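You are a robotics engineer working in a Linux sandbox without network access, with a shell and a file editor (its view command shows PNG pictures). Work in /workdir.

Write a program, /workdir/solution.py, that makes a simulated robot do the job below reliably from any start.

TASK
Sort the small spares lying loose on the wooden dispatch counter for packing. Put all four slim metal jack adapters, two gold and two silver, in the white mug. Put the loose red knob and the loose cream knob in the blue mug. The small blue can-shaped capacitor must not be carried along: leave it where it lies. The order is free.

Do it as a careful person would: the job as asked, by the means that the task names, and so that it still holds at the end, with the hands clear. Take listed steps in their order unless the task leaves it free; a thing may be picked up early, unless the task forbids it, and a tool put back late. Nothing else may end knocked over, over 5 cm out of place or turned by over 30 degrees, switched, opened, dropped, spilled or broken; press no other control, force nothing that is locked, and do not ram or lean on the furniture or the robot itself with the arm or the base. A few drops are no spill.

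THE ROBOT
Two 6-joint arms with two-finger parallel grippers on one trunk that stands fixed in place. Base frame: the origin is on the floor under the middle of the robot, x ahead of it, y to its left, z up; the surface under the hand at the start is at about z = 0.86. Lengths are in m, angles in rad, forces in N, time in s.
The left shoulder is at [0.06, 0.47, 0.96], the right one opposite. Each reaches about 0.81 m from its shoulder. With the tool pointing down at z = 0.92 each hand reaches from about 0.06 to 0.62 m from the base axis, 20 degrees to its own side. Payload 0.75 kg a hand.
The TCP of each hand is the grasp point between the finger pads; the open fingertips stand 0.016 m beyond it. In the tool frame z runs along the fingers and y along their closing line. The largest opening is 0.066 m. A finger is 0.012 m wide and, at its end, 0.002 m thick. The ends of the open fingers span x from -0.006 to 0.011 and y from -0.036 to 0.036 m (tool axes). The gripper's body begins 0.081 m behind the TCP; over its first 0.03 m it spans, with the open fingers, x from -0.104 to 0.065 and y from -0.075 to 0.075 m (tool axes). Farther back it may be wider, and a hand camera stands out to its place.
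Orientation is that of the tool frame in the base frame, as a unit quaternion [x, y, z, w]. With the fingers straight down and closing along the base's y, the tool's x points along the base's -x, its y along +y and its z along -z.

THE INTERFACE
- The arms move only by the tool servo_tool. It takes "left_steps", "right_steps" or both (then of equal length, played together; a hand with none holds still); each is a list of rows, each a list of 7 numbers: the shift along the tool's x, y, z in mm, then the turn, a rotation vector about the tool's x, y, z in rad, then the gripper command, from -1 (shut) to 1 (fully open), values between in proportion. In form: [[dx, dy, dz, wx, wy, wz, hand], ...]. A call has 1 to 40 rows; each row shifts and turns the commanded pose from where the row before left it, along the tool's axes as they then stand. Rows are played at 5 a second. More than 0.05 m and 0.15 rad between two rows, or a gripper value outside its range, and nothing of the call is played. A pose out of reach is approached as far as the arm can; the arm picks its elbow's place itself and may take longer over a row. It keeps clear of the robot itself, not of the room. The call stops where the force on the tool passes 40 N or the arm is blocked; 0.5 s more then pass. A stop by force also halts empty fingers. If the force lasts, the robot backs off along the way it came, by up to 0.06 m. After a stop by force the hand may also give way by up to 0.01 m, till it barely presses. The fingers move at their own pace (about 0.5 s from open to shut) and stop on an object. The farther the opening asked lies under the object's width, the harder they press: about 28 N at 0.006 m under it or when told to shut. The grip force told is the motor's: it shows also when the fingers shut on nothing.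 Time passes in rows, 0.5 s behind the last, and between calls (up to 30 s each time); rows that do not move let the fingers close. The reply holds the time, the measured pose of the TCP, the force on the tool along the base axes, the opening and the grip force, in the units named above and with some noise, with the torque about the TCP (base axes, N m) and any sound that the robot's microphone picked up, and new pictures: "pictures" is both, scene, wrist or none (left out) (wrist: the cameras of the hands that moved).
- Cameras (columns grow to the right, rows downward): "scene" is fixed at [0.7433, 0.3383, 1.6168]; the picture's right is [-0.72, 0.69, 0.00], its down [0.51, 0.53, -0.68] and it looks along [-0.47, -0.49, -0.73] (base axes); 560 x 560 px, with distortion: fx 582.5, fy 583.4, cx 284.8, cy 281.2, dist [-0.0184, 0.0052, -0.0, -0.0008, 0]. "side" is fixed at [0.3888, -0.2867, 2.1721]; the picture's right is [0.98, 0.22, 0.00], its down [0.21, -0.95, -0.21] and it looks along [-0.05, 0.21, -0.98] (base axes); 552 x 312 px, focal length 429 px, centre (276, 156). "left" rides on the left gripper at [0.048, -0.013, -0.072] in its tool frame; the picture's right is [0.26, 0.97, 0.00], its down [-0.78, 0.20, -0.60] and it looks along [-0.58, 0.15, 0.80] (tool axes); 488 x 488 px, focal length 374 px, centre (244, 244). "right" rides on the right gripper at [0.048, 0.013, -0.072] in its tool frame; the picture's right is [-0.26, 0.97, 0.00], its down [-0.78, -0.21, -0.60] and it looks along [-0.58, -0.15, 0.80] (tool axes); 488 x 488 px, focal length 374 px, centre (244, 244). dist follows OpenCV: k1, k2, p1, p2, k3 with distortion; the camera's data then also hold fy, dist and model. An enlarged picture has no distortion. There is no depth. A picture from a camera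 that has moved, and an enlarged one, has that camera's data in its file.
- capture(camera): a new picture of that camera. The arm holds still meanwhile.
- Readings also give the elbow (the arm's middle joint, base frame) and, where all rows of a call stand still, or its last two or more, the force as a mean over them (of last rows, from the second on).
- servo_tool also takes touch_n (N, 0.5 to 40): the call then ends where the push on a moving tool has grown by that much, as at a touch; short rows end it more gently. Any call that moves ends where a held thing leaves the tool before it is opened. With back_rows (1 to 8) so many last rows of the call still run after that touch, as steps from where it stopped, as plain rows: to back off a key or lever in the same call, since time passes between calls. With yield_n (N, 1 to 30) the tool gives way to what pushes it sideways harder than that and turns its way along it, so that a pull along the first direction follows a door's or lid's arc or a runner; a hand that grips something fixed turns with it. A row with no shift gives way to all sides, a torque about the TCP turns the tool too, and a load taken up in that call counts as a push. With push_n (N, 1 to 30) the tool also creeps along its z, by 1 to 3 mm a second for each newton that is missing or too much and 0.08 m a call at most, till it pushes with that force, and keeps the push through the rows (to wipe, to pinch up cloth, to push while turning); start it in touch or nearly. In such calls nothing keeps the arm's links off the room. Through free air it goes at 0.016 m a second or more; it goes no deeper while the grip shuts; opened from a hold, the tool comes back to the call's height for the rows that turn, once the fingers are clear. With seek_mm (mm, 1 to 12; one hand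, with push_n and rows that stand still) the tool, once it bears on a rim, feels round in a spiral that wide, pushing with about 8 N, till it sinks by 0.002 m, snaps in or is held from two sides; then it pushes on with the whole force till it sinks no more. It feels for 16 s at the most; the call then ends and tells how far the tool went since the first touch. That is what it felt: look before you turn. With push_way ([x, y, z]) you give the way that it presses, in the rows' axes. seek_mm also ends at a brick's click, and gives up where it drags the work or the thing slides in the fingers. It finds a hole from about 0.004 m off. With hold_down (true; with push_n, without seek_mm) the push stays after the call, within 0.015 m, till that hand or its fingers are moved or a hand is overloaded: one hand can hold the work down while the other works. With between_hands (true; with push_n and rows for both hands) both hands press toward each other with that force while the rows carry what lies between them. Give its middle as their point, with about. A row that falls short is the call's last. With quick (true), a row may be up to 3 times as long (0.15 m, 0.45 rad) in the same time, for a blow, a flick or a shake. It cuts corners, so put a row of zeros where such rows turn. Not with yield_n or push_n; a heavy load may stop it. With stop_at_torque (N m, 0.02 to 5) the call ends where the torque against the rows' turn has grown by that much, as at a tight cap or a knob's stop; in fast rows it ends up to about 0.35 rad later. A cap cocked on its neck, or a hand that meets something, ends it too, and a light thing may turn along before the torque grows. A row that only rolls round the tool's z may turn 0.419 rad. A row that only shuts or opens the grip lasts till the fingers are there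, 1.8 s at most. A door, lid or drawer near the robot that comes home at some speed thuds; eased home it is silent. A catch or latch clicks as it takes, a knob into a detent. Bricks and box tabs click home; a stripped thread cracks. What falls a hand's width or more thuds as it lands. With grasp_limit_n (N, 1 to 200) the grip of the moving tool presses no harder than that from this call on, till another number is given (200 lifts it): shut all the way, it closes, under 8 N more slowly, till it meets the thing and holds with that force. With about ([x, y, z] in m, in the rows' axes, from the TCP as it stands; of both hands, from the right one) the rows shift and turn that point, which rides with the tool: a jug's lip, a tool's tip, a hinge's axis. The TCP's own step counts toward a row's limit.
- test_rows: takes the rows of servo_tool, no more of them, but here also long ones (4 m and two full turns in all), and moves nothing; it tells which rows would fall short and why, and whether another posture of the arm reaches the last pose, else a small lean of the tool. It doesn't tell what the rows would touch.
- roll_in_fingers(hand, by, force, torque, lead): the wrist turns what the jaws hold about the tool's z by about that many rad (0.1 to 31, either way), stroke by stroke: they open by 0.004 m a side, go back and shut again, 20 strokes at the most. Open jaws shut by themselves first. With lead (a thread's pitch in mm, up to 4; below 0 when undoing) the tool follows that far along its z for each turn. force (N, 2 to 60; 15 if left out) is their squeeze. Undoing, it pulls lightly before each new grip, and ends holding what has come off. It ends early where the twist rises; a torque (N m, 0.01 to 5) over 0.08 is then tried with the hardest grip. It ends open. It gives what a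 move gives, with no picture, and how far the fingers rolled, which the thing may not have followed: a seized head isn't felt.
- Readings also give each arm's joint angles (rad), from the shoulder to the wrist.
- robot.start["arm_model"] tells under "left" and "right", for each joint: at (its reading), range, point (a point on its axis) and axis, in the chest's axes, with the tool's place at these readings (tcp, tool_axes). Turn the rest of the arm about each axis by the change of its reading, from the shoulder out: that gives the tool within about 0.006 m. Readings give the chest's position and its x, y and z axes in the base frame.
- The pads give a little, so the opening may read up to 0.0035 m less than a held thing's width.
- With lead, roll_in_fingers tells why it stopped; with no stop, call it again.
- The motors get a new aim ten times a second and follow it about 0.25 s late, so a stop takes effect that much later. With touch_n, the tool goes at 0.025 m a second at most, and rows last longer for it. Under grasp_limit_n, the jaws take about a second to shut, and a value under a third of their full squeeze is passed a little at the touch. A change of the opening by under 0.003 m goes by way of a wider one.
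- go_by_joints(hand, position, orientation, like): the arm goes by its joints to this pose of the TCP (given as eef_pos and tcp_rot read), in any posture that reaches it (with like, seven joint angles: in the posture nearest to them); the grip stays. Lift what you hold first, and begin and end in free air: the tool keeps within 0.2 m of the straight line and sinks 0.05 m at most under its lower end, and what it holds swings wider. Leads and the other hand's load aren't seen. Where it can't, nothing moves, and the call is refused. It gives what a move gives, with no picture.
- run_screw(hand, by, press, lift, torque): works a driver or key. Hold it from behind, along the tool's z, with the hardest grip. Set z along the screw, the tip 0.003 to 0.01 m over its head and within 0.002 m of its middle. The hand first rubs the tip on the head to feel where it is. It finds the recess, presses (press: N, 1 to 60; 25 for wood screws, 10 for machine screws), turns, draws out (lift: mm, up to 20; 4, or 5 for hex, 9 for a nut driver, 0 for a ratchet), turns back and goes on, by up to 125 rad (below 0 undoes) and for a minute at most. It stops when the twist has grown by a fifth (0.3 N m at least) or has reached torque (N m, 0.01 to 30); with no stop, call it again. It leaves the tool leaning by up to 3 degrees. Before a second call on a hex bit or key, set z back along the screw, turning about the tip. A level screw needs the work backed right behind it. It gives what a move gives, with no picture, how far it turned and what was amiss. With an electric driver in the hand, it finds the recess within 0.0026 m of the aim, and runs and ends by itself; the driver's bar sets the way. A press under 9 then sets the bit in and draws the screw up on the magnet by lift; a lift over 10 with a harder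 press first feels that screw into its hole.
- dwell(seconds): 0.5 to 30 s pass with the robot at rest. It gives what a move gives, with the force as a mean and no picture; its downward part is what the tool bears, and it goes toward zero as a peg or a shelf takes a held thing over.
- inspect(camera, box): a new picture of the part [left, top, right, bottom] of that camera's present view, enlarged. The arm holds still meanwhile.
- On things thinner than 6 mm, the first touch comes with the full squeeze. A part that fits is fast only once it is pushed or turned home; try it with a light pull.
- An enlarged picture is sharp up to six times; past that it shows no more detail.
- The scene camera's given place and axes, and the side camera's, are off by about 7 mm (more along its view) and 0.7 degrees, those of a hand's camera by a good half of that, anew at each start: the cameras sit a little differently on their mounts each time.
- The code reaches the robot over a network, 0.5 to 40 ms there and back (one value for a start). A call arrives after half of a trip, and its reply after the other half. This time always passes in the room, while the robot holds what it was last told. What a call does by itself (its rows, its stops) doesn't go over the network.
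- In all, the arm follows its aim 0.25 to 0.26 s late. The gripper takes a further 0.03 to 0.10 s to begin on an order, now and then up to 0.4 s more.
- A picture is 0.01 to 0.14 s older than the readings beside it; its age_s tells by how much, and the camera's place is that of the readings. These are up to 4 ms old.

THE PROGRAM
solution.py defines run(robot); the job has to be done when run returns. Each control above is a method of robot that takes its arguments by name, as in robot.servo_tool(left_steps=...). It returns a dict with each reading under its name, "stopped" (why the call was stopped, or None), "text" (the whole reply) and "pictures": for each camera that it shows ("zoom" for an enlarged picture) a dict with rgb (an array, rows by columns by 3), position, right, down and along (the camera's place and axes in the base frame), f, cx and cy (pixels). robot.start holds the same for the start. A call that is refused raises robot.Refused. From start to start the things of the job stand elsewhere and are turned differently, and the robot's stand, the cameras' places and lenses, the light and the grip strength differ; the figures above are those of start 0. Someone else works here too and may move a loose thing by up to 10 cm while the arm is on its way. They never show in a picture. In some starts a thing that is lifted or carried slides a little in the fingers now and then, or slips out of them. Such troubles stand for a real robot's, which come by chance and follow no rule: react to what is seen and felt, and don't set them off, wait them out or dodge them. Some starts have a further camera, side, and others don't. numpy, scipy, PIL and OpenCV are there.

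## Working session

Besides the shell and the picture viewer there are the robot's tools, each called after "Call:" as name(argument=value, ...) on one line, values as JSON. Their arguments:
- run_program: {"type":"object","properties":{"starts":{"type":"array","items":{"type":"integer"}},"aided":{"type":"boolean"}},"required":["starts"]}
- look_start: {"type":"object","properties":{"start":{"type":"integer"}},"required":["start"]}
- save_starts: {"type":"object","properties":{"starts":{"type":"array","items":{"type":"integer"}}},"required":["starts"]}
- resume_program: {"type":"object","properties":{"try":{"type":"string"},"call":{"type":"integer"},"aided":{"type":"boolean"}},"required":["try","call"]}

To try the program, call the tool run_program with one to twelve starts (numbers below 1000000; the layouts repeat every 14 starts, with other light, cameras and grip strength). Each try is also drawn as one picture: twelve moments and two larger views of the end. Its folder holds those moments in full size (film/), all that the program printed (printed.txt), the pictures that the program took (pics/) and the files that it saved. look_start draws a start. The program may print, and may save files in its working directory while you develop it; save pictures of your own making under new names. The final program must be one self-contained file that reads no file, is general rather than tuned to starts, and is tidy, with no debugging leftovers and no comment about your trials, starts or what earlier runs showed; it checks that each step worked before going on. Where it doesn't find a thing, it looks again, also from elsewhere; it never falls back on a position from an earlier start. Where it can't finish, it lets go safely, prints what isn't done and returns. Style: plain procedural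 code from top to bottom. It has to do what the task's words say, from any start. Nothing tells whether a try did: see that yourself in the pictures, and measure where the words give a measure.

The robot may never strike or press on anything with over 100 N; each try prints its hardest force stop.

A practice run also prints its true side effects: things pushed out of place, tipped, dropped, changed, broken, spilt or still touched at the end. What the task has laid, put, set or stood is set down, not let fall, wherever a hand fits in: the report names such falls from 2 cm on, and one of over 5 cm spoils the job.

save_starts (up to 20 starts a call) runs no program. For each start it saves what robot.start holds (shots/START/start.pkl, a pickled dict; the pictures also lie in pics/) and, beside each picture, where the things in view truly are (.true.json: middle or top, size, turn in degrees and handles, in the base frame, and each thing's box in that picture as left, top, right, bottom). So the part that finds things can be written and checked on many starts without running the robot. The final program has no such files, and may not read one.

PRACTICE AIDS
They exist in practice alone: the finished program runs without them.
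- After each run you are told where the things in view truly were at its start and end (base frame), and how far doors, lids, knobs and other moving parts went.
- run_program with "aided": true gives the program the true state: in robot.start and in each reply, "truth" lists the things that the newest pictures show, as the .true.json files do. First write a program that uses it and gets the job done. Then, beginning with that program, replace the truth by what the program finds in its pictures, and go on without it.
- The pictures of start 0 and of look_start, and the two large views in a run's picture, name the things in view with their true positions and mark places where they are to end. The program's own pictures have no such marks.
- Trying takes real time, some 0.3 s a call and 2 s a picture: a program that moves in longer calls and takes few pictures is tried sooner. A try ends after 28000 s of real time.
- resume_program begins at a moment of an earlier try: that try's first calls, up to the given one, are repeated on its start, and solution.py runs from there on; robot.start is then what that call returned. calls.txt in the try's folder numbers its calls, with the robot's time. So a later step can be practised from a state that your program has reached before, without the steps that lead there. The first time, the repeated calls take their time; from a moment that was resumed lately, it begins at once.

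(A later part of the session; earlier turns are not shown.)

```bash
cd /workdir && cat src/00_head.py src/50_move.py src/55_check.py src/60_job.py
```

```text
"""Sorts the jack adapters into the white mug and the two knobs into the blue mug.

Both hand cameras look over the counter. The wood's grain in their pictures calibrates the arms, and the pictures
together give a map of the spares, the mugs and the other things. Each spare is then gripped, lowered into its mug and
looked for there. Whenever something isn't as the map says, the counter is surveyed anew.

Lengths are in m and angles in rad. A pose is a place and a frame, whose columns are the tool's or the camera's axes.
"""
import cv2
import numpy as np
from scipy import ndimage, optimize, spatial, stats
from scipy.spatial.transform import Rotation

COUNTER_Z = 0.86
AREA_LOW = np.array([0.26, -0.52])      # the part of the counter that is mapped
AREA_HIGH = np.array([0.74, 0.40])
FARTHEST_PICK = 0.67                    # along x
CELL = 0.001                            # of the maps made of it
STENCIL = CELL * np.dstack([*np.mgrid[-50:51, -50:51], np.zeros((101, 101))])
MUG_RADIUS = 0.039
MUG_HEIGHT = 0.095
MUG_WALL = 0.0045
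SAFE_Z = COUNTER_Z + MUG_HEIGHT + 0.04  # hand and load travel above this

# The outline of a mug's handle: outward from the mug's axis and down from its rim.
MUG_HANDLE = [(0.039, 0.01), (0.062, 0.013), (0.078, 0.034), (0.078, 0.056), (0.062, 0.078), (0.039, 0.082)]

MAX_SURVEYS = 20
MAX_IDLE_SURVEYS = 5                    # in a row, with no spare put away

# Each kind's number and mug, and the heights of its grip point and of the fingertips over the counter.
# Then the fingers' gap on the way down, just before the grip, in the grip and for letting go.
KINDS = {"adapter": {"count": 4, "mug": "white", "grip": 0.0062, "tips": 0.001,
                     "gap": 0.026, "snug": 0.017, "held": (0.008, 0.014), "loose": 0.022},
         "knob": {"count": 2, "mug": "blue", "grip": 0.01, "tips": 0.0045,
                  "gap": 0.038, "snug": 0.031, "held": (0.01, 0.03), "loose": 0.032}}

UP = np.array([0.0, 0.0, 1.0])
FINGERS_DOWN = np.diag([-1.0, 1.0, -1.0])
JOINTS = [0, 1, 3, 4, 5, 6]             # the third joint reading is a dummy
HAND_LENGTH = 0.2                       # from the wrist to the TCP
REACH = 0.585                           # from the shoulder to the wrist, with the elbow still bent
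TIP = 0.016                             # from the TCP to the fingertips
GRIP = np.array([0.003, 0.0, 0.011])    # where a small thing sits between the fingertips
MAX_LEAN = 1.2
MAX_ROLL = 2.75
MAX_COST = 45                           # dearer plans are too cramped to try
PASS_ON_COST = 4                        # of laying a spare down for the other hand
HOVER = 0.022                           # the last part of the way down, which is taken in small steps
FRICTION = 7.0                          # the joints' friction reads as this upward force on a freely sinking hand
WIDE_OPEN = 0.066
NO_LOAD = np.zeros((0, 3))

# The fingers' rail, the camera, its bracket and the motor: ranges along the tool's x, y and z.
HAND_BLOCKS = [((-0.025, 0.026), (-0.08, 0.08), (-0.1, -0.067)), ((0.035, 0.069), (-0.032, 0.032), (-0.1, -0.066)),
               ((-0.12, -0.04), (-0.028, 0.028), (-0.13, -0.091)), ((-0.04, 0.04), (-0.039, 0.039), (-0.2, -0.1))]

# How far the joints, an arm's foot and its camera's place and axes may be from what the robot tells.
ERROR_SPREAD = np.repeat([0.035, 0.007, 0.004, 0.006], [6, 3, 3, 3])

# Where the left hand looks from, mirrored for the right one: x, y, z, tilt and roll in degrees.
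LOOKOUTS = np.array([(0.31, 0.38, 1.09, 5, -55), (0.51, 0.44, 1.11, 8, -100), (0.53, 0.22, 1.14, 30, -145),
                     (0.54, 0.07, 1.11, 45, -130), (0.33, 0.12, 1.11, 5, 10), (0.38, 0.03, 1.16, 40, 135),
                     (0.42, 0.08, 1.05, 5, 115)])


# ---------------------------------------------------------------- moving

def follow(job, arm, poses, speed=0.2, rest=0):
    """Takes the hand from where it is through these true poses. Tells whether nothing stopped it."""
    grip = float(np.clip(2 * arm["gap"] / WIDE_OPEN - 1, -1, 1))
    (place, frame), joints, rows = read_pose(job["reply"], arm), read_joints(job["reply"], arm), []
    for true_place, true_frame in poses:
        joints = inverse(arm, true_place - arm["error"][6:9], true_frame, joints)
        goal, goal_frame, _ = forward(arm, joints - arm["error"][:6])
        turn = rotvec(frame.T @ goal_frame)
        count = int(max(norm(goal - place) / (speed / 5), norm(turn) / 0.148)) + 1
        for _ in range(count):
            rows.append([*(1000 * (goal - place) @ frame / count).tolist(), *(turn / count).tolist(), grip])
            frame = frame @ rot(turn / count)
        place = goal
    rows += [[0, 0, 0, 0, 0, 0, grip]] * rest
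    for first in range(0, len(rows), 40):
        job["reply"] = job["robot"].servo_tool(**{arm["name"] + "_steps": rows[first:first + 40]})
        if job["reply"]["stopped"]:
            return False
    return True


def set_gap(job, arm, gap):
    """Opens or shuts the fingers with the arm at rest."""
    arm["gap"] = gap
    follow(job, arm, [], rest=4)


def read_gap(job, arm):
    return job["reply"][arm["name"] + "_finger_gap"]


def take_view(job, arm):
    """A new picture from this hand's camera."""
    view = make_view(arm, {**job["reply"], **job["robot"].capture(camera=arm["name"])})
    if "wood" in arm:
        add_layers(view)
    return view


def line(arm, start, goal):
    """Poses along a straight line, all in reach, that roll the way round which the wrist allows."""
    (lean0, roll0), (lean1, roll1) = lean_and_roll(arm, *start), lean_and_roll(arm, *goal)
    swing = rotvec(bearing(arm, start[0]).T @ bearing(arm, goal[0]))[2]
    count = int(max(norm(goal[0] - start[0]) / 0.03, norm([roll1 - roll0 + swing, *(lean1 - lean0)]) / 0.125)) + 1
    poses = []
    for share in np.arange(1, count + 1) / count:
        place = start[0] + share * (goal[0] - start[0])
        frame = hand_frame(arm, place, lean0 + share * (lean1 - lean0), roll0 + share * (roll1 - roll0))
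        poses.append((place, within_reach(arm, place, frame)))
    return poses


def above(arm, place, frame):
    """The pose over this one at which the hand and its load pass over everything on the counter."""
    points = np.vstack([hand_points(arm["gap"]), arm["load"]])
    for _ in range(3):
        place = np.r_[place[:2], max(place[2], SAFE_Z - (points @ frame[2]).min())]
        frame = within_reach(arm, place, frame)
    return place, frame


def lift(job, arm):
    """Raises the hand straight up to the travelling height. Tells whether it got there."""
    for _ in range(4):
        pose = hand_pose(job["reply"], arm)
        top = above(arm, *pose)
        if top[0][2] - pose[0][2] < 0.012:
            return True
        follow(job, arm, line(arm, pose, (top[0] + 0.012 * UP, top[1])), speed=0.1)
    return False


def travel(job, arm, place, frame, around=None):
    """Goes over the things on the counter to, or to above, this pose. It passes in front of the place `around`."""
    if not lift(job, arm):
        return False
    poses = line(arm, hand_pose(job["reply"], arm), above(arm, place, frame))
    if around is not None:
        for point, _ in poses[:-1]:
            if abs(point[1] - around[1]) < 0.085:
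                point[0] = min(point[0], around[0] - np.sqrt(0.085 ** 2 - (point[1] - around[1]) ** 2))
    return follow(job, arm, [above(arm, *pose) for pose in poses], rest=1)


def lower(job, arm, place, frame, height):
    """Comes straight down to this height over the pose. Tells whether it got there."""
    top, goal = above(arm, place, frame), place + height * UP
    way = line(arm, hand_pose(job["reply"], arm), top) + line(arm, top, (goal, frame))
    return follow(job, arm, way, speed=0.1) and norm(hand_pose(job["reply"], arm)[0] - goal) < 0.025


def settle(job, arm, place, tolerance):
    """Takes the last of the way down in small steps, to the place or to a touch. Tells how far off it ends.

    The wrist takes up what is amiss sideways, so that shoulder and elbow keep moving one way against their friction.
    """
    now, frame = hand_pose(job["reply"], arm)
    friction = FRICTION
    for _ in range(10):
        aside, over = norm((place - now)[:2]), now[2] - place[2]
        if aside < 0.002 and abs(over) < tolerance:
            break
        step = np.r_[(place - now)[:2], -min(over, 0.001 + 0.75 * over, 0.02 if aside < 0.003 else 0.002)]
        swing = step - UP * (step @ frame[:, 2]) / frame[2, 2]
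        aim = now + step, rot(np.cross(frame[:, 2], swing) / HAND_LENGTH) @ frame
        if not follow(job, arm, [aim], speed=0.05):
            return np.inf
        now, frame = hand_pose(job["reply"], arm)
        force = job["reply"][arm["name"] + "_force"][2]
        if now[2] - aim[0][2] < 0.2 * abs(step[2]):
            friction = max(friction, force)
        elif force > friction + (2.5 if now[2] - place[2] < 0.004 else 8):
            follow(job, arm, [(now + 0.005 * UP, frame)], speed=0.05)
            break
    return norm(place - now)


def park(job, arm):
    """Takes the hand to its own side, out of the other's way."""
    place = np.array([0.27, 0.5 * arm["side"], 1.04])
    if norm((hand_pose(job["reply"], arm)[0] - place)[:2]) > 0.05:
        travel(job, arm, place, hand_frame(arm, place, (0, 0), 0))


# ---------------------------------------------------------------- looking and checking

def on_map(job, kind):
    """How many spares of this kind lie on the counter, as far as is known."""
    return sum(spare["kind"] == kind for spare in job["spares"])


def survey(job, number):
    """Looks over the counter, from other places each time, and maps it. Tells whether both mugs were found."""
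    views, angle = [], 2.4 * number
    shift = min(number, 1) * np.array([-0.015, 0.04 * np.cos(angle), 0, 0, 12 * np.sin(angle)])
    for arm in job["arms"]:
        park(job, other_arm(job, arm))
        arm["gap"] = WIDE_OPEN
        for x, y, z, tilt, roll in LOOKOUTS + shift:
            place = np.array([x, y * arm["side"], z])
            travel(job, arm, place, hand_frame(arm, place, (np.radians(tilt), 0), np.radians(roll) * arm["side"]))
            views.append(take_view(job, arm))
    job["calibrated"] = job["calibrated"] or calibrate(job["arms"], views)
    job["mugs"] = find_mugs(views) if job["calibrated"] else {}
    if len(job["mugs"]) < 2:
        return False
    job["spares"] = []
    for spare in find_spares(views, job["mugs"], 0.45):
        missing = job["to do"][spare["kind"]] > on_map(job, spare["kind"])
        if spare["score"] > 0.57 or missing and job["idle"]:
            job["spares"].append(spare)
    job["heights"], job["inland"] = map_counter(views, job["mugs"], job["spares"])
    return True


def still_there(job, arm, place, cells):
    """Whether the hand's camera shows more than bare wood in these cells about the place."""
    *_, unlike, seen = top_view([take_view(job, arm)], place + STENCIL)
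    return unlike[cells & seen].sum() >= 0.35 * (cells & seen).sum()


def holds(job, arm, thinnest=0.002, thickest=0.04):
    """Whether the fingers are shut on something of such a width."""
    return arm["gap"] == 0 and thinnest < read_gap(job, arm) < thickest


def look_into(job, arm, mug):
    """The colours of the mug's floor, seen from above. None where the mug isn't there."""
    arm["gap"] = WIDE_OPEN
    way = mug["place"] - arm["shoulder"]
    place = arm["shoulder"] + min(norm(way), 0.71) * unit(way)
    travel(job, arm, place, hand_frame(arm, place, (0.55, -0.3 * arm["side"]), 2.6 * arm["side"]))
    view = take_view(job, arm)
    shift = check_mug(view, mug["place"])
    if shift is None:
        return None
    floor = mug["place"] + shift + STENCIL - (MUG_HEIGHT - 0.017) * UP
    return cv2.GaussianBlur(sample(view, colours(view), floor), (0, 0), 2.5)


def changed_share(before, after):
    """The share of a mug's floor that differs between two looks."""
    change = (after - before)[norm(STENCIL) < 0.028]
    return np.mean(norm((change - np.median(change, axis=0)) / [0.08, 0.1, 0.3]) > 1)


# ---------------------------------------------------------------- the job

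def let_go(job, arm, gap):
    """Opens the fingers to this gap and takes the hand up."""
    set_gap(job, arm, gap)
    arm["load"] = NO_LOAD
    lift(job, arm)


def grip(job, arm, kind, place, frame):
    """Shuts the fingers. A hand that leans sideways first narrows them, which lets it reach deeper."""
    if abs(frame[2, 1]) > 0.2:
        set_gap(job, arm, kind["snug"])
        room = (kind["gap"] - kind["snug"]) / 2 * abs(frame[2, 1]) + 0.001
        settle(job, arm, place - frame[:, 2] * room / frame[2, 2], 0.0008)
    set_gap(job, arm, 0)


def pick_up(job, arm, spare, grasp):
    """Grips the spare and lifts it. Tells whether the hand has it."""
    kind = KINDS[spare["kind"]]
    arm["gap"] = kind["gap"]
    body = footprint(spare["kind"], spare["way"]) & (norm(STENCIL) < 0.014)
    if (travel(job, arm, *grasp) and lower(job, arm, *grasp, HOVER) and still_there(job, arm, spare["place"], body)
            and settle(job, arm, grasp[0], 0.0012) < 0.0045):
        grip(job, arm, kind, *grasp)
    if holds(job, arm, *kind["held"]):
        arm["load"] = in_hand(spare, hand_pose(job["reply"], arm))
        if lift(job, arm) and holds(job, arm):
            return True
    job["failed grasps"].append(grasp)
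    let_go(job, arm, kind["gap"])
    return False


def put_in(job, arm, spare, mug, release):
    """Lowers the spare into the mug and opens the fingers there. Tells whether it was in them until then."""
    place, frame = release
    wrong = next(other for other in job["mugs"].values() if other is not mug)
    if not travel(job, arm, mug["place"] - frame @ [0.005, 0, 0.095], frame, around=wrong["place"]):
        return False
    shift = check_mug(take_view(job, arm), mug["place"])
    inside = (shift is not None and holds(job, arm) and lower(job, arm, place + shift, frame, 2 * HOVER)
              and still_there(job, arm, mug["place"] + shift, norm(STENCIL) < 0.032)
              and settle(job, arm, place + shift, 0.003) < 0.008 and holds(job, arm))
    if inside:
        let_go(job, arm, KINDS[spare["kind"]]["loose"])
    return inside


def set_down(job, arm, spare, grasp, tops):
    """Lays the spare where both hands reach it, or else back. Tells whether it was in the fingers until then."""
    for pose in 2 * [plan_set_down(job, arm, spare, grasp, tops), grasp]:
        down = (holds(job, arm) and travel(job, arm, *pose) and lower(job, arm, *pose, HOVER)
                and settle(job, arm, pose[0], 0.0012) < 0.015 and holds(job, arm))
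        if down:
            spare.update(carried(spare, grasp, pose))
            break
    let_go(job, arm, KINDS[spare["kind"]]["gap"])
    return down


def sort_spare(job, spare):
    """Brings one spare to its mug, or to the other hand. Tells whether all went as the map of the counter says."""
    mug, tops = job["mugs"][KINDS[spare["kind"]]["mug"]], obstacle_tops(job, spare)
    plan = plan_move(job, spare, tops)
    if plan is None:
        return True
    arm, grasp, release = plan
    park(job, other_arm(job, arm))
    if release is None:
        return pick_up(job, arm, spare, grasp) and set_down(job, arm, spare, grasp, tops)
    if mug.get("seen by") is not arm:
        mug["seen by"], mug["floor"] = arm, look_into(job, arm, mug)
    if mug["floor"] is None or not pick_up(job, arm, spare, grasp):
        return False
    released = put_in(job, arm, spare, mug, release)
    if holds(job, arm):     # the mug is gone from its place and may stand anywhere near it
        tops[near_mug(mug, 0.15)] = COUNTER_Z + MUG_HEIGHT
        set_down(job, arm, spare, grasp, tops)
        return False
    arm["load"] = NO_LOAD
    lift(job, arm)
    before, mug["floor"] = mug["floor"], look_into(job, arm, mug)
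    if mug["floor"] is None or changed_share(before, mug["floor"]) < (0.04 if released else 0.2):
        return False
    job["to do"][spare["kind"]] = max(job["to do"][spare["kind"]] - 1, 0)
    job["spares"] = [other for other in job["spares"] if other is not spare]
    job["idle"] = 0
    return released


def sort_spares(job):
    """Goes twice through the spares on the map, for those passed on or hemmed in, until the map fails."""
    for _ in range(2):
        for spare in job["spares"]:
            if not sort_spare(job, spare):
                return


def run(robot):
    """Surveys the counter and sorts what lies there, until all spares are in their mugs and a survey shows no more."""
    job = {"robot": robot, "reply": robot.start, "arms": [make_arm(robot.start, name) for name in ("left", "right")],
           "to do": {kind: KINDS[kind]["count"] for kind in KINDS},
           "calibrated": False, "spares": [], "failed grasps": [], "idle": 0}
    for number in range(MAX_SURVEYS):
        mapped = survey(job, number)
        if not job["spares"] and not any(job["to do"].values()):
            break
        job["idle"] += 1
        if mapped:
            sort_spares(job)
        if job["idle"] == MAX_IDLE_SURVEYS:
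            break
    for arm in job["arms"]:
        park(job, arm)
    for kind, count in job["to do"].items():
        count = max(count, on_map(job, kind))
        if count:
            print(f"Not done: {count} {kind}(s) not seen to arrive in the {KINDS[kind]['mug']} mug.")
```

```bash
cd /workdir && cat runs/014_start190/dev.txt | cut -c1-220 | sed -n 1,200p
```

```text
[30 t=48.9] calibrate (True, None)
[30 t=48.9] calibrate links 81 marks 4063 miss 0.29
[30 t=48.9] check_mug (array([ 2., -2.,  0.]), 0.9)
[30 t=48.9] check_mug (array([ 0., -2.,  0.]), 0.93)
[30 t=48.9] check_mug (array([0., 0., 0.]), 1.0)
[30 t=48.9] check_mug (array([0., 0., 0.]), 1.0)
[30 t=48.9] check_mug (array([0., 0., 0.]), 0.99)
[30 t=48.9] check_mug (array([-3.,  0.,  0.]), 0.62)
[30 t=48.9] check_mug (None, 0.0)
[30 t=48.9] check_mug (array([0., 2., 0.]), 0.97)
[30 t=48.9] check_mug (array([0., 5., 0.]), 0.94)
[30 t=48.9] check_mug (array([-1.,  1.,  0.]), 0.98)
[30 t=48.9] check_mug (array([-1.,  1.,  0.]), 0.97)
[30 t=48.9] check_mug (array([0., 2., 0.]), 0.98)
[30 t=48.9] check_mug (array([0., 1., 0.]), 0.99)
[30 t=48.9] check_mug (None, 0.0)
[30 t=48.9] check_mug (None, 0.02)
[30 t=48.9] check_mug (array([0., 2., 0.]), 0.54)
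[30 t=48.9] check_mug (array([0., 3., 0.]), 0.62)
[30 t=48.9] check_mug (array([1., 0., 0.]), 0.9)
[30 t=48.9] check_mug (array([ 1., -1.,  0.]), 0.8)
[30 t=48.9] check_mug (array([0., 1., 0.]), 0.99)
[30 t=48.9] check_mug (None, 0.0)
[30 t=48.9] check_mug (array([1., 2., 0.]), 0.96)
[30 t=48.9] check_mug (array([1., 1., 0.]), 0.94)
[30 t=48.9] check_mug (array([0., 0., 0.]), 0.84)
[30 t=48.9] check_mug (None, 0.19)
[30 t=48.9] check_mug (None, 0.33)
[30 t=48.9] check_mug (array([-3., -2.,  0.]), 0.95)
[30 t=48.9] check_mug (None, 0.02)
[30 t=48.9] find_mugs {'blue': ([613.0, 47.0], 87), 'white': ([611.0, -152.0], -90)}
[30 t=48.9]   name True adapter blue 0.38 gold 0.47 [ 0.14  0.4  -0.53]
[30 t=48.9]   name True adapter blue 0.09 gold 0.43 [ 0.04  0.37 -0.33]
[30 t=48.9]   name True adapter blue -0.46 gold 0.12 [-0.17 -0.18  0.01]
[30 t=48.9]   name True knob blue 0.61 gold -0.66 [ 0.84 -0.04 -0.75]
[30 t=48.9]   name True adapter blue -0.46 gold -0.06 [-0.14 -0.24 -0.12]
[30 t=48.9]   name True knob blue -0.32 gold 0.06 [-0.15 -0.12  0.39]
[30 t=48.9]   name False adapter blue 0.04 gold -0.00 [ 0.14  0.04 -0.03]
[30 t=48.9]   name False adapter blue -0.02 gold -0.02 [ 0.08  0.01 -0.33]
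[30 t=48.9]   name False knob blue -0.95 gold -0.09 [-0.33 -0.47 -0.35]
[30 t=48.9] find_spares adapter(343,-102,-100)0.88 adapter(572,-32,-59)0.88 adapter(506,-143,85)0.83 knob(485,-58,0)0.80 adapter(412,-23,155)0.80 knob(470,111,0)0.76
[30 t=48.9] survey (True, 0, None)
[30 t=48.9] plan_move adapter(343,-102,-100)0.88 right grasp [ 0  0 27] release [35  0  0]
[32 t=63.1] check_mug (array([ 0., -1.,  0.]), 0.78)
[34 t=72.1] lower True err [ 0.1  0.5 18.7]
[35 t=72.1] still_there True
[38 t=74.8] settle True n=3 err [ 0.  -0.1  0.2]
[40 t=78.9] pick_up (True, 0.0113)
[42 t=81.4] check_mug (array([ 1., -1.,  0.]), 0.94)
[43 t=83.6] lower True err [ 2.5 -0.2  5.7]
[44 t=83.6] still_there True
[48 t=87.1] settle True n=4 err [-0.3  0.9 -1.9]
[50 t=91.2] put_in True
[52 t=97.1] check_mug (array([ 0., -2.,  0.]), 0.82)
[52 t=97.1] changed_share (0.471, 8.02)
[52 t=97.1] plan_move adapter(572,-32,-59)0.88 right grasp [ 29 -12 -75] release [  30   10 -150]
[54 t=104.1] lower True err [ 1.1  0.  -0.4]
[55 t=104.1] still_there True
[57 t=105.8] settle True n=2 err [-0.4  0.7 -0.6]
[59 t=108.0] settle True n=1 err [-0.1  1.   0.5]
[62 t=113.2] pick_up (True, 0.0113)
[64 t=116.5] check_mug (array([ 0., -1.,  0.]), 0.92)
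[65 t=118.4] lower True err [-1.4 -1.7 19.1]
[66 t=118.4] still_there True
[70 t=122.3] settle True n=4 err [-0.3  0.1 -1.2]
[72 t=125.5] put_in True
[74 t=126.6] check_mug (array([-1., -1.,  0.]), 0.76)
[74 t=126.6] changed_share (0.868, 6.96)
[74 t=126.6] plan_move adapter(506,-143,85)0.83 right grasp [  0 -14  57] release [  30   10 -150]
[76 t=137.6] lower True err [0.5 0.7 4.5]
[77 t=137.6] still_there True
[79 t=139.5] settle True n=2 err [-0.5 -0.2 -0.4]
[82 t=144.4] pick_up (True, 0.0111)
[84 t=151.4] check_mug (array([0., 0., 0.]), 0.9)
[85 t=152.9] lower False err [-0.3 -2.3 26.2]
[85 t=152.9] put_in False
[88 t=165.1] lower True err [-0.5  1.9  3.1]
[92 t=168.2] settle True n=4 err [-0.5 -0.6 -0.2]
[95 t=173.4] set_down True
[125 t=227.5] check_mug (array([ 1., -1.,  0.]), 0.9)
[125 t=227.5] check_mug (array([ 0., -2.,  0.]), 0.97)
[125 t=227.5] check_mug (array([0., 0., 0.]), 1.0)
[125 t=227.5] check_mug (array([0., 0., 0.]), 1.0)
[125 t=227.5] check_mug (array([0., 0., 0.]), 1.0)
[125 t=227.5] check_mug (None, 0.0)
[125 t=227.5] check_mug (None, 0.0)
[125 t=227.5] check_mug (array([1., 2., 0.]), 0.93)
[125 t=227.5] check_mug (array([1., 4., 0.]), 0.93)
[125 t=227.5] check_mug (array([0., 1., 0.]), 0.99)
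[125 t=227.5] check_mug (array([-1.,  0.,  0.]), 0.98)
[125 t=227.5] check_mug (array([0., 0., 0.]), 0.99)
[125 t=227.5] check_mug (array([0., 1., 0.]), 1.0)
[125 t=227.5] check_mug (None, 0.0)
[125 t=227.5] check_mug (None, 0.08)
[125 t=227.5] check_mug (array([1., 1., 0.]), 0.7)
[125 t=227.5] check_mug (array([0., 1., 0.]), 0.9)
[125 t=227.5] check_mug (array([1., 0., 0.]), 0.89)
[125 t=227.5] check_mug (array([ 1., -1.,  0.]), 0.83)
[125 t=227.5] check_mug (array([0., 1., 0.]), 0.99)
[125 t=227.5] check_mug (None, 0.0)
[125 t=227.5] check_mug (array([0., 2., 0.]), 0.88)
[125 t=227.5] check_mug (array([1., 1., 0.]), 0.93)
[125 t=227.5] check_mug (array([0., 0., 0.]), 0.86)
[125 t=227.5] check_mug (None, 0.0)
[125 t=227.5] check_mug (None, 0.0)
[125 t=227.5] check_mug (None, 0.28)
[125 t=227.5] check_mug (None, 0.07)
[125 t=227.5] find_mugs {'blue': ([613.0, 47.0], 84), 'white': ([611.0, -152.0], -93)}
[125 t=227.5]   name True adapter blue -0.44 gold -0.06 [-0.14 -0.22 -0.14]
[125 t=227.5]   name True knob blue 0.61 gold -0.68 [ 0.84 -0.03 -0.73]
[125 t=227.5]   name True adapter blue -0.45 gold 0.05 [-0.14 -0.19 -0.19]
[125 t=227.5]   name True knob blue -0.32 gold 0.06 [-0.15 -0.11  0.36]
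[125 t=227.5]   name False adapter blue 0.01 gold -0.02 [ 0.14 -0.01 -0.51]
[125 t=227.5]   name False adapter blue 0.01 gold 0.01 [ 0.11  0.03 -0.02]
[125 t=227.5]   name False knob blue -0.92 gold -0.06 [-0.24 -0.44 -0.39]
[125 t=227.5]   name False adapter blue -0.15 gold 0.01 [ 0.01 -0.05 -0.07]
[125 t=227.5] find_spares adapter(412,-23,155)0.80 knob(485,-58,0)0.79 adapter(398,44,175)0.78 knob(470,111,0)0.74
[125 t=227.5] survey (True, 1, None)
[125 t=227.5] plan_move adapter(412,-23,155)0.80 right grasp [  1  -4 -77] release [35  0  0]
[127 t=236.4] check_mug (array([ 0., -1.,  0.]), 0.73)
[129 t=242.4] lower True err [ 0.2  1.6 -0.9]
[130 t=242.4] still_there False
[132 t=246.5] pick_up (False, 0.0259)
[162 t=298.0] check_mug (None, 0.36)
[162 t=298.0] check_mug (array([-2., -1.,  0.]), 0.58)
[162 t=298.0] check_mug (array([0., 0., 0.]), 1.0)
[162 t=298.0] check_mug (array([0., 0., 0.]), 1.0)
[162 t=298.0] check_mug (array([ 0., -3.,  0.]), 0.64)
[162 t=298.0] check_mug (array([0., 0., 0.]), 1.0)
[162 t=298.0] check_mug (None, 0.0)
[162 t=298.0] check_mug (array([-1.,  2.,  0.]), 0.94)
[162 t=298.0] check_mug (array([-1.,  5.,  0.]), 0.94)
[162 t=298.0] check_mug (array([-1., -1.,  0.]), 1.0)
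[162 t=298.0] check_mug (array([-1.,  0.,  0.]), 0.97)
[162 t=298.0] check_mug (array([1., 1., 0.]), 0.98)
[162 t=298.0] check_mug (array([0., 1., 0.]), 0.99)
[162 t=298.0] check_mug (None, 0.0)
[162 t=298.0] check_mug (None, 0.02)
[162 t=298.0] check_mug (None, 0.46)
[162 t=298.0] check_mug (None, 0.0)
[162 t=298.0] check_mug (array([1., 0., 0.]), 0.93)
[162 t=298.0] check_mug (array([ 1., -1.,  0.]), 0.8)
[162 t=298.0] check_mug (array([1., 0., 0.]), 0.95)
[162 t=298.0] check_mug (None, 0.0)
[162 t=298.0] check_mug (None, 0.0)
[162 t=298.0] check_mug (array([-3.,  0.,  0.]), 0.81)
[162 t=298.0] check_mug (array([ 0., -1.,  0.]), 0.85)
[162 t=298.0] check_mug (None, 0.29)
[162 t=298.0] check_mug (None, 0.0)
[162 t=298.0] check_mug (array([0., 0., 0.]), 0.87)
[162 t=298.0] check_mug (array([-3., -3.,  0.]), 0.8)
[162 t=298.0] find_mugs {'blue': ([613.0, 47.0], 87), 'white': ([611.0, -152.0], -90)}
[162 t=298.0]   name True knob blue 0.58 gold -0.67 [ 0.78 -0.05 -0.68]
[162 t=298.0]   name True knob blue -0.32 gold 0.06 [-0.15 -0.12  0.39]
[162 t=298.0]   name True adapter blue -0.48 gold 0.05 [-0.15 -0.2  -0.15]
[162 t=298.0]   name True adapter blue -0.50 gold -0.04 [-0.15 -0.22 -0.08]
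[162 t=298.0]   name False adapter blue -0.00 gold 0.01 [ 0.16 -0.01 -0.51]
[162 t=298.0]   name False adapter blue -0.01 gold -0.02 [ 0.11 -0.    0.09]
[162 t=298.0]   name False knob blue -0.97 gold -0.10 [-0.33 -0.49 -0.29]
[162 t=298.0]   name False adapter blue 0.04 gold 0.09 [ 0.1   0.16 -0.93]
[162 t=298.0] find_spares knob(485,-58,0)0.80 knob(470,111,0)0.77 adapter(398,44,175)0.76 adapter(363,-61,175)0.76
[162 t=298.0] survey (True, 2, None)
[162 t=298.0] plan_move knob(485,-58,0)0.80 left grasp [32 -5 -9] release [45  0  0]
[165 t=312.5] check_mug (array([ 1., -1.,  0.]), 0.97)
[167 t=320.4] lower True err [-0.9  0.1  5.6]
[168 t=320.4] still_there True
[170 t=322.1] settle True n=2 err [ 0.6 -0.7  1.1]
[173 t=327.1] pick_up (True, 0.0254)
[175 t=329.0] check_mug (array([0., 0., 0.]), 0.97)
[176 t=330.6] lower False err [-1.8  5.5 25.2]
[176 t=330.6] put_in False
[178 t=335.9] lower True err [-2.1  2.4 -0.7]
[183 t=339.7] settle True n=5 err [-0.3 -0.  -0.3]
[186 t=345.5] set_down True
[215 t=392.6] check_mug (array([ 2., -2.,  0.]), 0.86)
[215 t=392.6] check_mug (array([ 0., -3.,  0.]), 0.92)
[215 t=392.6] check_mug (array([ 0., -1.,  0.]), 1.0)
[215 t=392.6] check_mug (array([ 0., -1.,  0.]), 1.0)
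[215 t=392.6] check_mug (array([ 1., -1.,  0.]), 0.99)
[215 t=392.6] check_mug (array([ 0., -2.,  0.]), 1.0)
[215 t=392.6] check_mug (None, 0.0)
[215 t=392.6] check_mug (array([1., 1., 0.]), 0.93)
[215 t=392.6] check_mug (array([0., 5., 0.]), 0.84)
[215 t=392.6] check_mug (array([-1.,  1.,  0.]), 0.99)
[215 t=392.6] check_mug (array([-1.,  0.,  0.]), 0.99)
[215 t=392.6] check_mug (array([1., 0., 0.]), 0.98)
[215 t=392.6] check_mug (array([0., 0., 0.]), 1.0)
[215 t=392.6] check_mug (None, 0.0)
[215 t=392.6] check_mug (None, 0.0)
[215 t=392.6] check_mug (None, 0.26)
[215 t=392.6] check_mug (array([1., 3., 0.]), 0.55)
[215 t=392.6] check_mug (array([0., 0., 0.]), 0.88)
[215 t=392.6] check_mug (array([ 0., -1.,  0.]), 0.79)
[215 t=392.6] check_mug (None, 0.01)
[215 t=392.6] check_mug (None, 0.0)
[215 t=392.6] check_mug (array([1., 1., 0.]), 0.92)
[215 t=392.6] check_mug (array([0., 2., 0.]), 0.92)
[215 t=392.6] check_mug (array([-1.,  0.,  0.]), 0.89)
[215 t=392.6] check_mug (None, 0.31)
[215 t=392.6] check_mug (array([1., 1., 0.]), 0.93)
```

```bash
cd /workdir && cat src/10_geom.py src/45_plan.py; cat tools/devwrap.py; cat tools/build.sh; cat tools/sum.sh
```

```text
# ---------------------------------------------------------------- geometry

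def rot(vector):
    return cv2.Rodrigues(np.asarray(vector, float))[0]


def rotvec(matrix):
    return Rotation.from_matrix(matrix).as_rotvec()


def norm(vectors):
    return np.linalg.norm(vectors, axis=-1)


def unit(vectors):
    return vectors / norm(vectors)[..., None]


def heading(angle):
    """Level unit vectors at these angles."""
    return np.stack([np.cos(angle), np.sin(angle), np.zeros_like(angle)], axis=-1)


def combinations(*choices):
    """All combinations of these choices, as one array for each."""
    return [values.ravel() for values in np.meshgrid(*choices)]


def make_arm(start, name):
    """The arm's chain in the base frame, its hand's state and its calibration (none yet)."""
    model = start["arm_model"][name]
    chest, origin = np.array(start["chest axes"]), np.array(start["chest position"])
    points = np.array(model["point"])[JOINTS] @ chest + origin
    return {"name": name, "side": np.sign(points[0, 1]), "shoulder": points[1], "points": points,
            "axes": unit(np.array(model["axis"])[JOINTS] @ chest),
            "rest": np.array(model["at"])[JOINTS], "limits": np.array(model["range"])[JOINTS].T,
            "tcp": model["tcp"] @ chest + origin, "frame": rot(rotvec((model["tool_axes"] @ chest).T)),
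            "gap": WIDE_OPEN, "load": NO_LOAD, "error": 0 * ERROR_SPREAD}


def other_arm(job, arm):
    return next(other for other in job["arms"] if other is not arm)


def read_pose(reply, arm):
    return np.array(reply[arm["name"] + "_eef_pos"]), Rotation.from_quat(reply[arm["name"] + "_tcp_rot"]).as_matrix()


def read_joints(reply, arm):
    return np.array(reply[arm["name"] + "_joint angles"])[JOINTS]


def forward(arm, joints):
    """The tool's place and axes at these joint angles, and its Jacobian."""
    turn, shift, axes, points = np.eye(3), np.zeros(3), [], []
    for axis, point, angle in zip(arm["axes"], arm["points"], joints - arm["rest"]):
        axes.append(turn @ axis)
        points.append(turn @ point + shift)
        turn = turn @ rot(axis * angle)
        shift = points[-1] - turn @ point
    place = turn @ arm["tcp"] + shift
    return place, turn @ arm["frame"], np.hstack([np.cross(axes, place - points), axes]).T


def inverse(arm, place, frame, joints):
    """The joint angles near the given ones that bring the tool to this pose."""
    for _ in range(30):
        now_place, now_frame, jacobian = forward(arm, joints)
        miss = np.r_[place - now_place, rotvec(frame @ now_frame.T)]
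        if norm(miss) < 1e-5:
            break
        step = np.linalg.solve(jacobian.T @ jacobian + 1e-5 * np.eye(6), jacobian.T @ miss)
        joints = joints + step * min(1.0, 0.5 / norm(step))
    return joints


def true_pose(arm, place, frame, joints):
    """Where something on the hand truly is when it is read at this pose."""
    read_place, read_frame, _ = forward(arm, joints)
    real_place, real_frame, _ = forward(arm, joints + arm["error"][:6])
    turn = real_frame @ read_frame.T
    return real_place + arm["error"][6:9] + turn @ (place - read_place), turn @ frame


def hand_pose(reply, arm):
    """The tool's true place and axes."""
    return true_pose(arm, *read_pose(reply, arm), read_joints(reply, arm))


def bearing(arm, places):
    """The turn about the vertical from straight ahead to each place, seen from the shoulder."""
    ahead = unit((places - arm["shoulder"]) * [1, 1, 0])
    return np.stack(np.broadcast_arrays(ahead, np.cross(UP, ahead), UP), axis=-1)


def hand_frame(arm, place, lean, roll):
    """Tool axes from a lean (outward, sideways) and a roll, both relative to the arm's plane."""
    return bearing(arm, place) @ rot([lean[1], -lean[0], 0]) @ rot(UP * roll) @ FINGERS_DOWN


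def lean_and_roll(arm, places, frames):
    """The inverse of hand_frame."""
    local = bearing(arm, places).swapaxes(-1, -2) @ frames @ FINGERS_DOWN
    lean = -local[..., :2, 2] / np.sinc(np.arccos(np.minimum(local[..., 2:, 2], 1.0)) / np.pi)
    return lean, np.arctan2(local[..., 1, 0] - local[..., 0, 1], local[..., 0, 0] + local[..., 1, 1])


def stretch(arm, place, frame):
    """How far the wrist is from the shoulder at this pose."""
    return norm(place - HAND_LENGTH * frame[..., 2] - arm["shoulder"])


def within_reach(arm, place, frame):
    """These tool axes, leant outward as far as the arm needs to reach the place."""
    step = rot(-0.004 * bearing(arm, place)[:, 1])
    while stretch(arm, place, frame) > REACH and frame[2, 2] < -np.cos(MAX_LEAN):
        frame = step @ frame
    return frame


def finger_points(gap):
    """Points along the edges of each finger, in the tool's axes."""
    z = np.linspace(TIP, -0.07, 18)
    half_width = np.interp(-z, [-TIP, 0.05], [0.005, 0.028])
    thickness = np.interp(-z, [-TIP, 0.033, 0.055], [0.002, 0.024, 0.026])
    middle = np.interp(-z, [-TIP, 0.05], [GRIP[0], 0])
    finger = np.vstack([np.column_stack([middle + edge * half_width, gap / 2 + outer * thickness, z])
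                        for edge in (-1, 1) for outer in (0, 1)])
    return finger, finger * [1, -1, 1]


def hand_points(gap):
    """Points all over the hand, in the tool's axes."""
    parts = list(finger_points(gap))
    for block in HAND_BLOCKS:
        ticks = [np.linspace(low, high, int((high - low) / 0.02) + 2) for low, high in block]
        parts.append(np.column_stack(combinations(*ticks)))
    return np.vstack(parts)


def mug_points(mug):
    """The corners of a mug's body and of its handle."""
    rim = mug["place"] + MUG_RADIUS * heading(np.arange(0, 2 * np.pi, 0.2))
    handle = [mug["place"] + out * mug["handle"] - down * UP + aside * np.cross(UP, mug["handle"])
              for aside in (-0.008, 0.008) for out, down in MUG_HANDLE]
    return np.vstack([rim, rim - MUG_HEIGHT * UP]), np.array(handle)


def spare_points(spare):
    """The corners of a spare's outline."""
    if spare["kind"] == "knob":
        return spare["place"] + 0.014 * heading(np.arange(8) * np.pi / 4)
    return np.array([spare["place"] + along * spare["way"] + side * radius * np.cross(UP, spare["way"])
                     for along, radius in ((-0.0145, 0.0062), (0.0435, 0.0032)) for side in (-1, 1)])


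def in_hand(spare, grasp):
    """The corners of a spare's outline in the axes of the hand that grips it."""
    return (spare_points(spare) - grasp[0]) @ grasp[1]


def carried(spare, grasp, pose):
    """The spare as it lies when the hand has gripped it at the one pose and let it go at the other."""
    turn = pose[1] @ grasp[1].T
    return {**spare, "place": pose[0] + turn @ (spare["place"] - grasp[0]), "way": turn @ spare["way"]}


# ---------------------------------------------------------------- planning

def obstacle_tops(job, spare):
    """The height of everything on the counter but this spare. What lies beyond the farthest thing is off limits."""
    grid = level_grid(0)
    others = [spare_points(other) for other in job["spares"] if other is not spare]
    tops = np.maximum(job["heights"], 0.02 * cover(others, 0.002))
    for mug in job["mugs"].values():
        tops[cover(mug_points(mug)[1:])] = MUG_HEIGHT - 0.01
        tops[near_mug(mug, MUG_RADIUS)] = MUG_HEIGHT
    tops[grid[..., 0] > max(thing["place"][0] for thing in [spare, *job["mugs"].values()]) + 0.075] = 0.4
    return (COUNTER_Z + tops).astype(np.float32)


def placed(points, places, frames):
    """Points on the hand in the base frame, for many poses."""
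    return places[:, None] + points @ frames.transpose(0, 2, 1)


def overlap(tops, points, places, frames, margin):
    """How far each pose would have to rise to stay this far beside what is taller, the upper parts also over it."""
    grown, depth = cv2.dilate(tops, disc(margin)), -np.inf
    for part in np.array_split(points, 20):
        solid = placed(part, places, frames)
        rise = look_up(grown, solid) - solid[..., 2] + margin * np.clip(-part[:, 2] / 0.06, 0, 1)
        depth = np.maximum(depth, rise.max(axis=1))
    return depth


def crowding(tops, points, places, frames):
    """The cost of coming near to things, for many poses. Touching a tall one is ruled out."""
    tall = np.where(tops > COUNTER_Z + 0.04, tops, 0)
    cost = np.where(overlap(tall, points, places, frames, 0.001) > 0, np.inf, 0)
    for margin, weight in ((0.001, 10), (0.005, 2), (0.012, 0.5)):
        depth = overlap(tops, points, places, frames, margin)
        cost += weight * (np.clip(depth / 0.004, 0, 1) + np.clip(depth / 0.02, 0, 4))
    return cost


def excess(values, free, scale):
    """The cost of values that go beyond a free amount."""
    return (np.maximum(values - free, 0) / scale) ** 2


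def cheapest(arm, gap, tops, places, frames, costs):
    """The least cost, crowding included, among those of the poses that the arm can take, and that pose."""
    leans, rolls = lean_and_roll(arm, places, frames)
    fit = (stretch(arm, places + HOVER * UP, frames) < REACH) & (abs(rolls) < MAX_ROLL) & (leans[:, 0] > -0.35)
    if not fit.any():
        return np.inf, None
    places, frames = places[fit], frames[fit]
    costs = (costs + 0.05 * rolls ** 2)[fit] + crowding(tops, hand_points(gap), places, frames)
    return costs.min(), (places[np.argmin(costs)], frames[np.argmin(costs)])


def plan_grasp(job, arm, spare, tops):
    """The cost of the best grasp of the spare with this arm, and its pose."""
    kind = KINDS[spare["kind"]]
    turns, skews = (range(0, 360, 20), 0) if spare["kind"] == "knob" else ((0, 180), range(-30, 31, 10))
    turn, skew, lean, pitch = combinations(turns, skews, range(-28, 29, 4), range(-52, 53, 4))
    yaw = np.degrees(np.arctan2(spare["way"][1], spare["way"][0])) + turn + skew
    frames = Rotation.from_euler("ZXY", np.column_stack([yaw, lean, pitch]), degrees=True).as_matrix() @ FINGERS_DOWN
    places = spare["place"] - frames @ GRIP
    lowest = places[:, 2] + (frames[:, 2] @ np.vstack(finger_points(kind["gap"])).T).min(axis=1)
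    places += frames[:, :, 2] * (np.maximum(COUNTER_Z + kind["tips"] - lowest, 0) / frames[:, 2, 2])[:, None]
    costs = (skew / 15) ** 2 + (lean / 10) ** 2 + excess(abs(lean), 20, 4) + (pitch / 30) ** 2
    for place, frame in job["failed grasps"]:
        costs += 4 * (norm(places - place) < 0.03) * (frames[:, :, 1] @ frame[:, 1] > 0.8)
    return cheapest(arm, kind["gap"], tops, places, frames, costs)


def plan_release(arm, load, gap, mug, tops):
    """The cost of the best pose that holds this load deep in the mug with room to open to this gap, and the pose."""
    tilt, aside, roll, short = combinations(range(0, 61, 5), range(-20, 21, 10), range(-150, 151, 25),
                                            (-0.006, 0, 0.006, 0.014))
    frames = np.array([hand_frame(arm, mug["place"], row[:2], row[2]) for row in np.radians([tilt, aside, roll]).T])
    places = mug["place"] - short[:, None] * bearing(arm, mug["place"])[:, 0] - frames @ load.mean(axis=0)
    hand, tops = hand_points(gap), np.where(near_mug(mug, MUG_RADIUS - MUG_WALL), COUNTER_Z + 0.03, tops)
    height = overlap(tops, np.vstack([hand, load]), places, frames, 0.004) + 0.003
    places += height[:, None] * UP
    spread = norm((placed(load, places, frames) - mug["place"])[..., :2]).max(axis=1)
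    hanging = np.maximum(-(frames[:, 2] @ hand.T).min(axis=1) - TIP, 0)
    costs = (height / 0.01 + (tilt / 45) ** 2 + excess(tilt, 45, 5) + (aside / 20) ** 2 + (frames[:, 2, 1] / 0.3) ** 2
             + hanging / 0.02 + excess(spread, 0.022, 0.006))
    costs[(height > 0.008) | (stretch(arm, places + 2 * HOVER * UP, frames) > REACH)] = np.inf
    return costs.min(), (places[np.argmin(costs)], frames[np.argmin(costs)])


def plan_set_down(job, arm, spare, grasp, tops):
    """A pose that lays the spare on a bare place which both hands reach, lengthwise to the other arm."""
    x, y, yaw = combinations(np.arange(0.33, 0.52, 0.015), np.arange(-0.15, 0.16, 0.015), np.radians(range(0, 360, 20)))
    places = np.column_stack([x, y, np.full_like(x, grasp[0][2])])
    turns = Rotation.from_rotvec(np.outer(yaw, UP)).as_matrix()
    frames, away = turns @ grasp[1], places - other_arm(job, arm)["shoulder"]
    room = CELL * ndimage.distance_transform_edt((tops < COUNTER_Z + 0.005) & (job["inland"] > 0))
    room = look_up(room, placed(in_hand(spare, grasp), places, frames)).min(axis=1)
    costs = 30 * norm(away) - 150 * np.minimum(room, 0.04) + 3 * np.cross(turns @ spare["way"], unit(away))[:, 2] ** 2
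    cost, pose = cheapest(arm, KINDS[spare["kind"]]["gap"], tops, places, frames, costs - 0.5 * np.cos(yaw))
    return pose if np.isfinite(cost) else grasp


def plan_direct(job, arm, spare, tops):
    """The cost of this arm's grasp, the further cost of its pose in the mug, and the two poses."""
    cost, grasp = plan_grasp(job, arm, spare, tops)
    if cost > MAX_COST:
        return np.inf, np.inf, None, None
    kind = KINDS[spare["kind"]]
    further, release = plan_release(arm, in_hand(spare, grasp), kind["loose"], job["mugs"][kind["mug"]], tops)
    return cost, further, grasp, release


def plan_move(job, spare, tops):
    """The best arm for the spare, its grasp and its pose in the mug, or None where there is no safe way.

    The pose in the mug is None where the spare is better passed on to the other hand.
    """
    options = []
    for arm in job["arms"]:
        cost, further, grasp, release = plan_direct(job, arm, spare, tops)
        options.append((cost + further, arm, grasp, release))
        if grasp and further > PASS_ON_COST:
            passed_on = carried(spare, grasp, plan_set_down(job, arm, spare, grasp, tops))
            further = PASS_ON_COST + sum(plan_direct(job, other_arm(job, arm), passed_on, tops)[:2])
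            options.append((cost + further, arm, grasp, None))
    cost, *plan = min(options, key=lambda option: option[0])
    return plan if cost < MAX_COST else None




import pickle as _pickle, time as _time, traceback as _tb
_run = run
_OUT = []
def _say(*a):
    _OUT.append('[%d t=%s] ' % (len(_SPY.log) - 1, next(r['time_s'] for _, _, r in _SPY.log[::-1] if 'time_s' in r)) + ' '.join(str(x) for x in a))
class _Spy:
    def __init__(self, robot):
        self._r = robot; self.start = robot.start; self.Refused = robot.Refused
        self.log = [('start', {}, self._pack(robot.start))]
    def _pack(self, r):
        r = dict(r); r['pictures'] = {k: dict(p, rgb=cv2.imencode('.png', np.asarray(p['rgb']))[1]) for k, p in r.get('pictures', {}).items()}
        return r
    def __getattr__(self, name):
        def call(**k):
            r = getattr(self._r, name)(**k); self.log.append((name, k, self._pack(r)))
            extra = [l for l in r['text'].split('\n') if not l.startswith(('left_', 'right_', 'time_s', 'left joints', 'right joints', 'truth', 'chest', 'taken', 'stops so far')) and 'times; it has' not in l]
            if extra: _say('   TEXT', extra)
            return r
        return call
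def _mm(v): return None if v is None else (np.asarray(v) * 1000).round(1)
def _ang(arm, p): return None if p is None else np.degrees(np.hstack(lean_and_roll(arm, *p))).round().astype(int)
def _sp(s): return '%s(%d,%d,%d)%.2f' % (s['kind'], *(s['place'][:2] * 1000).round(), np.degrees(np.arctan2(s['way'][1], s['way'][0])), s['score'])
def _wrap(name, show):
    if name not in globals(): return
    f = globals()[name]
    def g(*a, **k):
        n = len(_SPY.log); r = f(*a, **k); _say(name, show(r, len(_SPY.log) - n, *a)); return r
    globals()[name] = g
_wrap('find_spares', lambda r, n, *a: ' '.join(_sp(s) for s in r))
_wrap('find_mugs', lambda r, n, *a: {c: (_mm(m['place'][:2]).tolist(), round(np.degrees(np.arctan2(m['handle'][1], m['handle'][0])))) for c, m in r.items()})
_wrap('calibrate', lambda r, n, arms, v: (r, _pickle.dump([(a['error'], a['wood']) for a in arms], open('cal.pkl', 'wb'))))
_wrap('plan_move', lambda r, n, job, s, t: r and '%s %s grasp %s release %s' % (_sp(s), r[0]['name'], _ang(r[0], r[1]), _ang(r[0], r[2])))
_wrap('settle', lambda r, n, job, arm, p, *a: '%s n=%d err %s' % (r < 0.0045, n, _mm(hand_pose(job['reply'], arm)[0] - p)))
_wrap('lower', lambda r, n, job, arm, p, f, h: '%s err %s' % (r, _mm(hand_pose(job['reply'], arm)[0] - p - h * UP)))
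_wrap('pick_up', lambda r, n, job, arm, *a: (r, read_gap(job, arm)))
for _n in ('put_in', 'still_there', 'set_down'): _wrap(_n, lambda r, n, *a: r)
def _chg(a, b):
    if a is None or b is None: return None
    c = (b - a)[norm(STENCIL) < 0.028]; e = norm((c - np.median(c, axis=0)) / [0.08, 0.1, 0.3]); _FLOORS.append((len(_SPY.log), a, b))
    return round(np.mean(e > 1), 3), round(np.percentile(e, 95), 2)
_FLOORS = []; _JOB = []
_wrap('changed_share', lambda r, n, a, b: _chg(a, b))
_wrap('survey', lambda r, n, job, k: (r, k, _JOB.append(job)))
def _revisit():
    job = _JOB[0]
    for m in job['mugs'].values():
        if 'seen by' in m:
            _say('nochange', _chg(m['floor'], look_into(job, m['seen by'], m)))
    for arm in job['arms']: park(job, arm)
_rim = rim_scores; _RIM = []
def rim_scores(views, grid):
    r = _rim(views, grid); _RIM.append(float(r.max())); return r
_wrap('check_mug', lambda r, n, *a: (_mm(r), round(_RIM[-1], 2)))
_name = has_spare_colours
def has_spare_colours(kind, red, yellow, bright):
    r = _name(kind, red, yellow, bright); _say('  name', r, kind, 'blue %.2f gold %.2f' % (np.percentile(red + yellow, 20), np.percentile(yellow - red, 85)), np.median([red, yellow, bright], axis=1).round(2)); return r
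_match = match_grain; _LINKS = []
def match_grain(a, b):
    r = _match(a, b)
    if r: _LINKS.append(r)
    return r
_wrap('calibrate', lambda r, n, *a: 'links %d marks %d miss %.2f' % (len(_LINKS), sum(len(l[1]) for l in _LINKS), np.median(abs(np.concatenate([project(s, unproject(f, h)) - t for f, h, s, t in _LINKS]))) if _LINKS else -1))
def run(robot):
    global _SPY
    np.set_printoptions(precision=4, suppress=True, linewidth=200, legacy='1.25')
    _SPY = _Spy(robot); t = _time.time()
    try:
        _run(_SPY); _say('END')
    except Exception:
        print(_tb.format_exc()); raise
    finally:
        _pickle.dump(_SPY.log, open('log.pkl', 'wb'))
        _pickle.dump(_FLOORS, open('floors.pkl', 'wb'))
        _say('real', round(_time.time() - t), 'cpu', round(_time.process_time()))
        open('dev.txt', 'w').write('\n'.join(_OUT) + '\n')
#!/bin/bash
cd /workdir; cat src/*.py > solution.py; [ -n "$1" ] && cat tools/devwrap.py >> solution.py; [ "$1" = scramble ] && cat tools/scramble.py >> solution.py; python3 -m py_compile solution.py; rm -rf __pycache__; wc -l solution.py
#!/bin/bash
cd /workdir; for d in runs/$1_*; do echo "== $d"; cat $d/printed.txt | tail -5; grep -E "TEXT|False|\(None|None$|links|real" $d/dev.txt | grep -vE " name |check_mug|calibrate .True|survey .True" | cut -c1-130; grep find_spares $d/dev.txt | grep -oE "[a-z]+\([^)]*\)0\.[3-6][0-9]" | tr '\n' ' '; echo -n "| mug "; grep check_mug $d/dev.txt | grep -v None | sed 's/.*, //; s/)//' | sort -n | head -2 | tr '\n' ' '; echo -n "| chg "; grep changed_share $d/dev.txt | sed 's/.*(//; s/,.*//' | sort -n | head -2 | tr '\n' ' '; echo; done
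```

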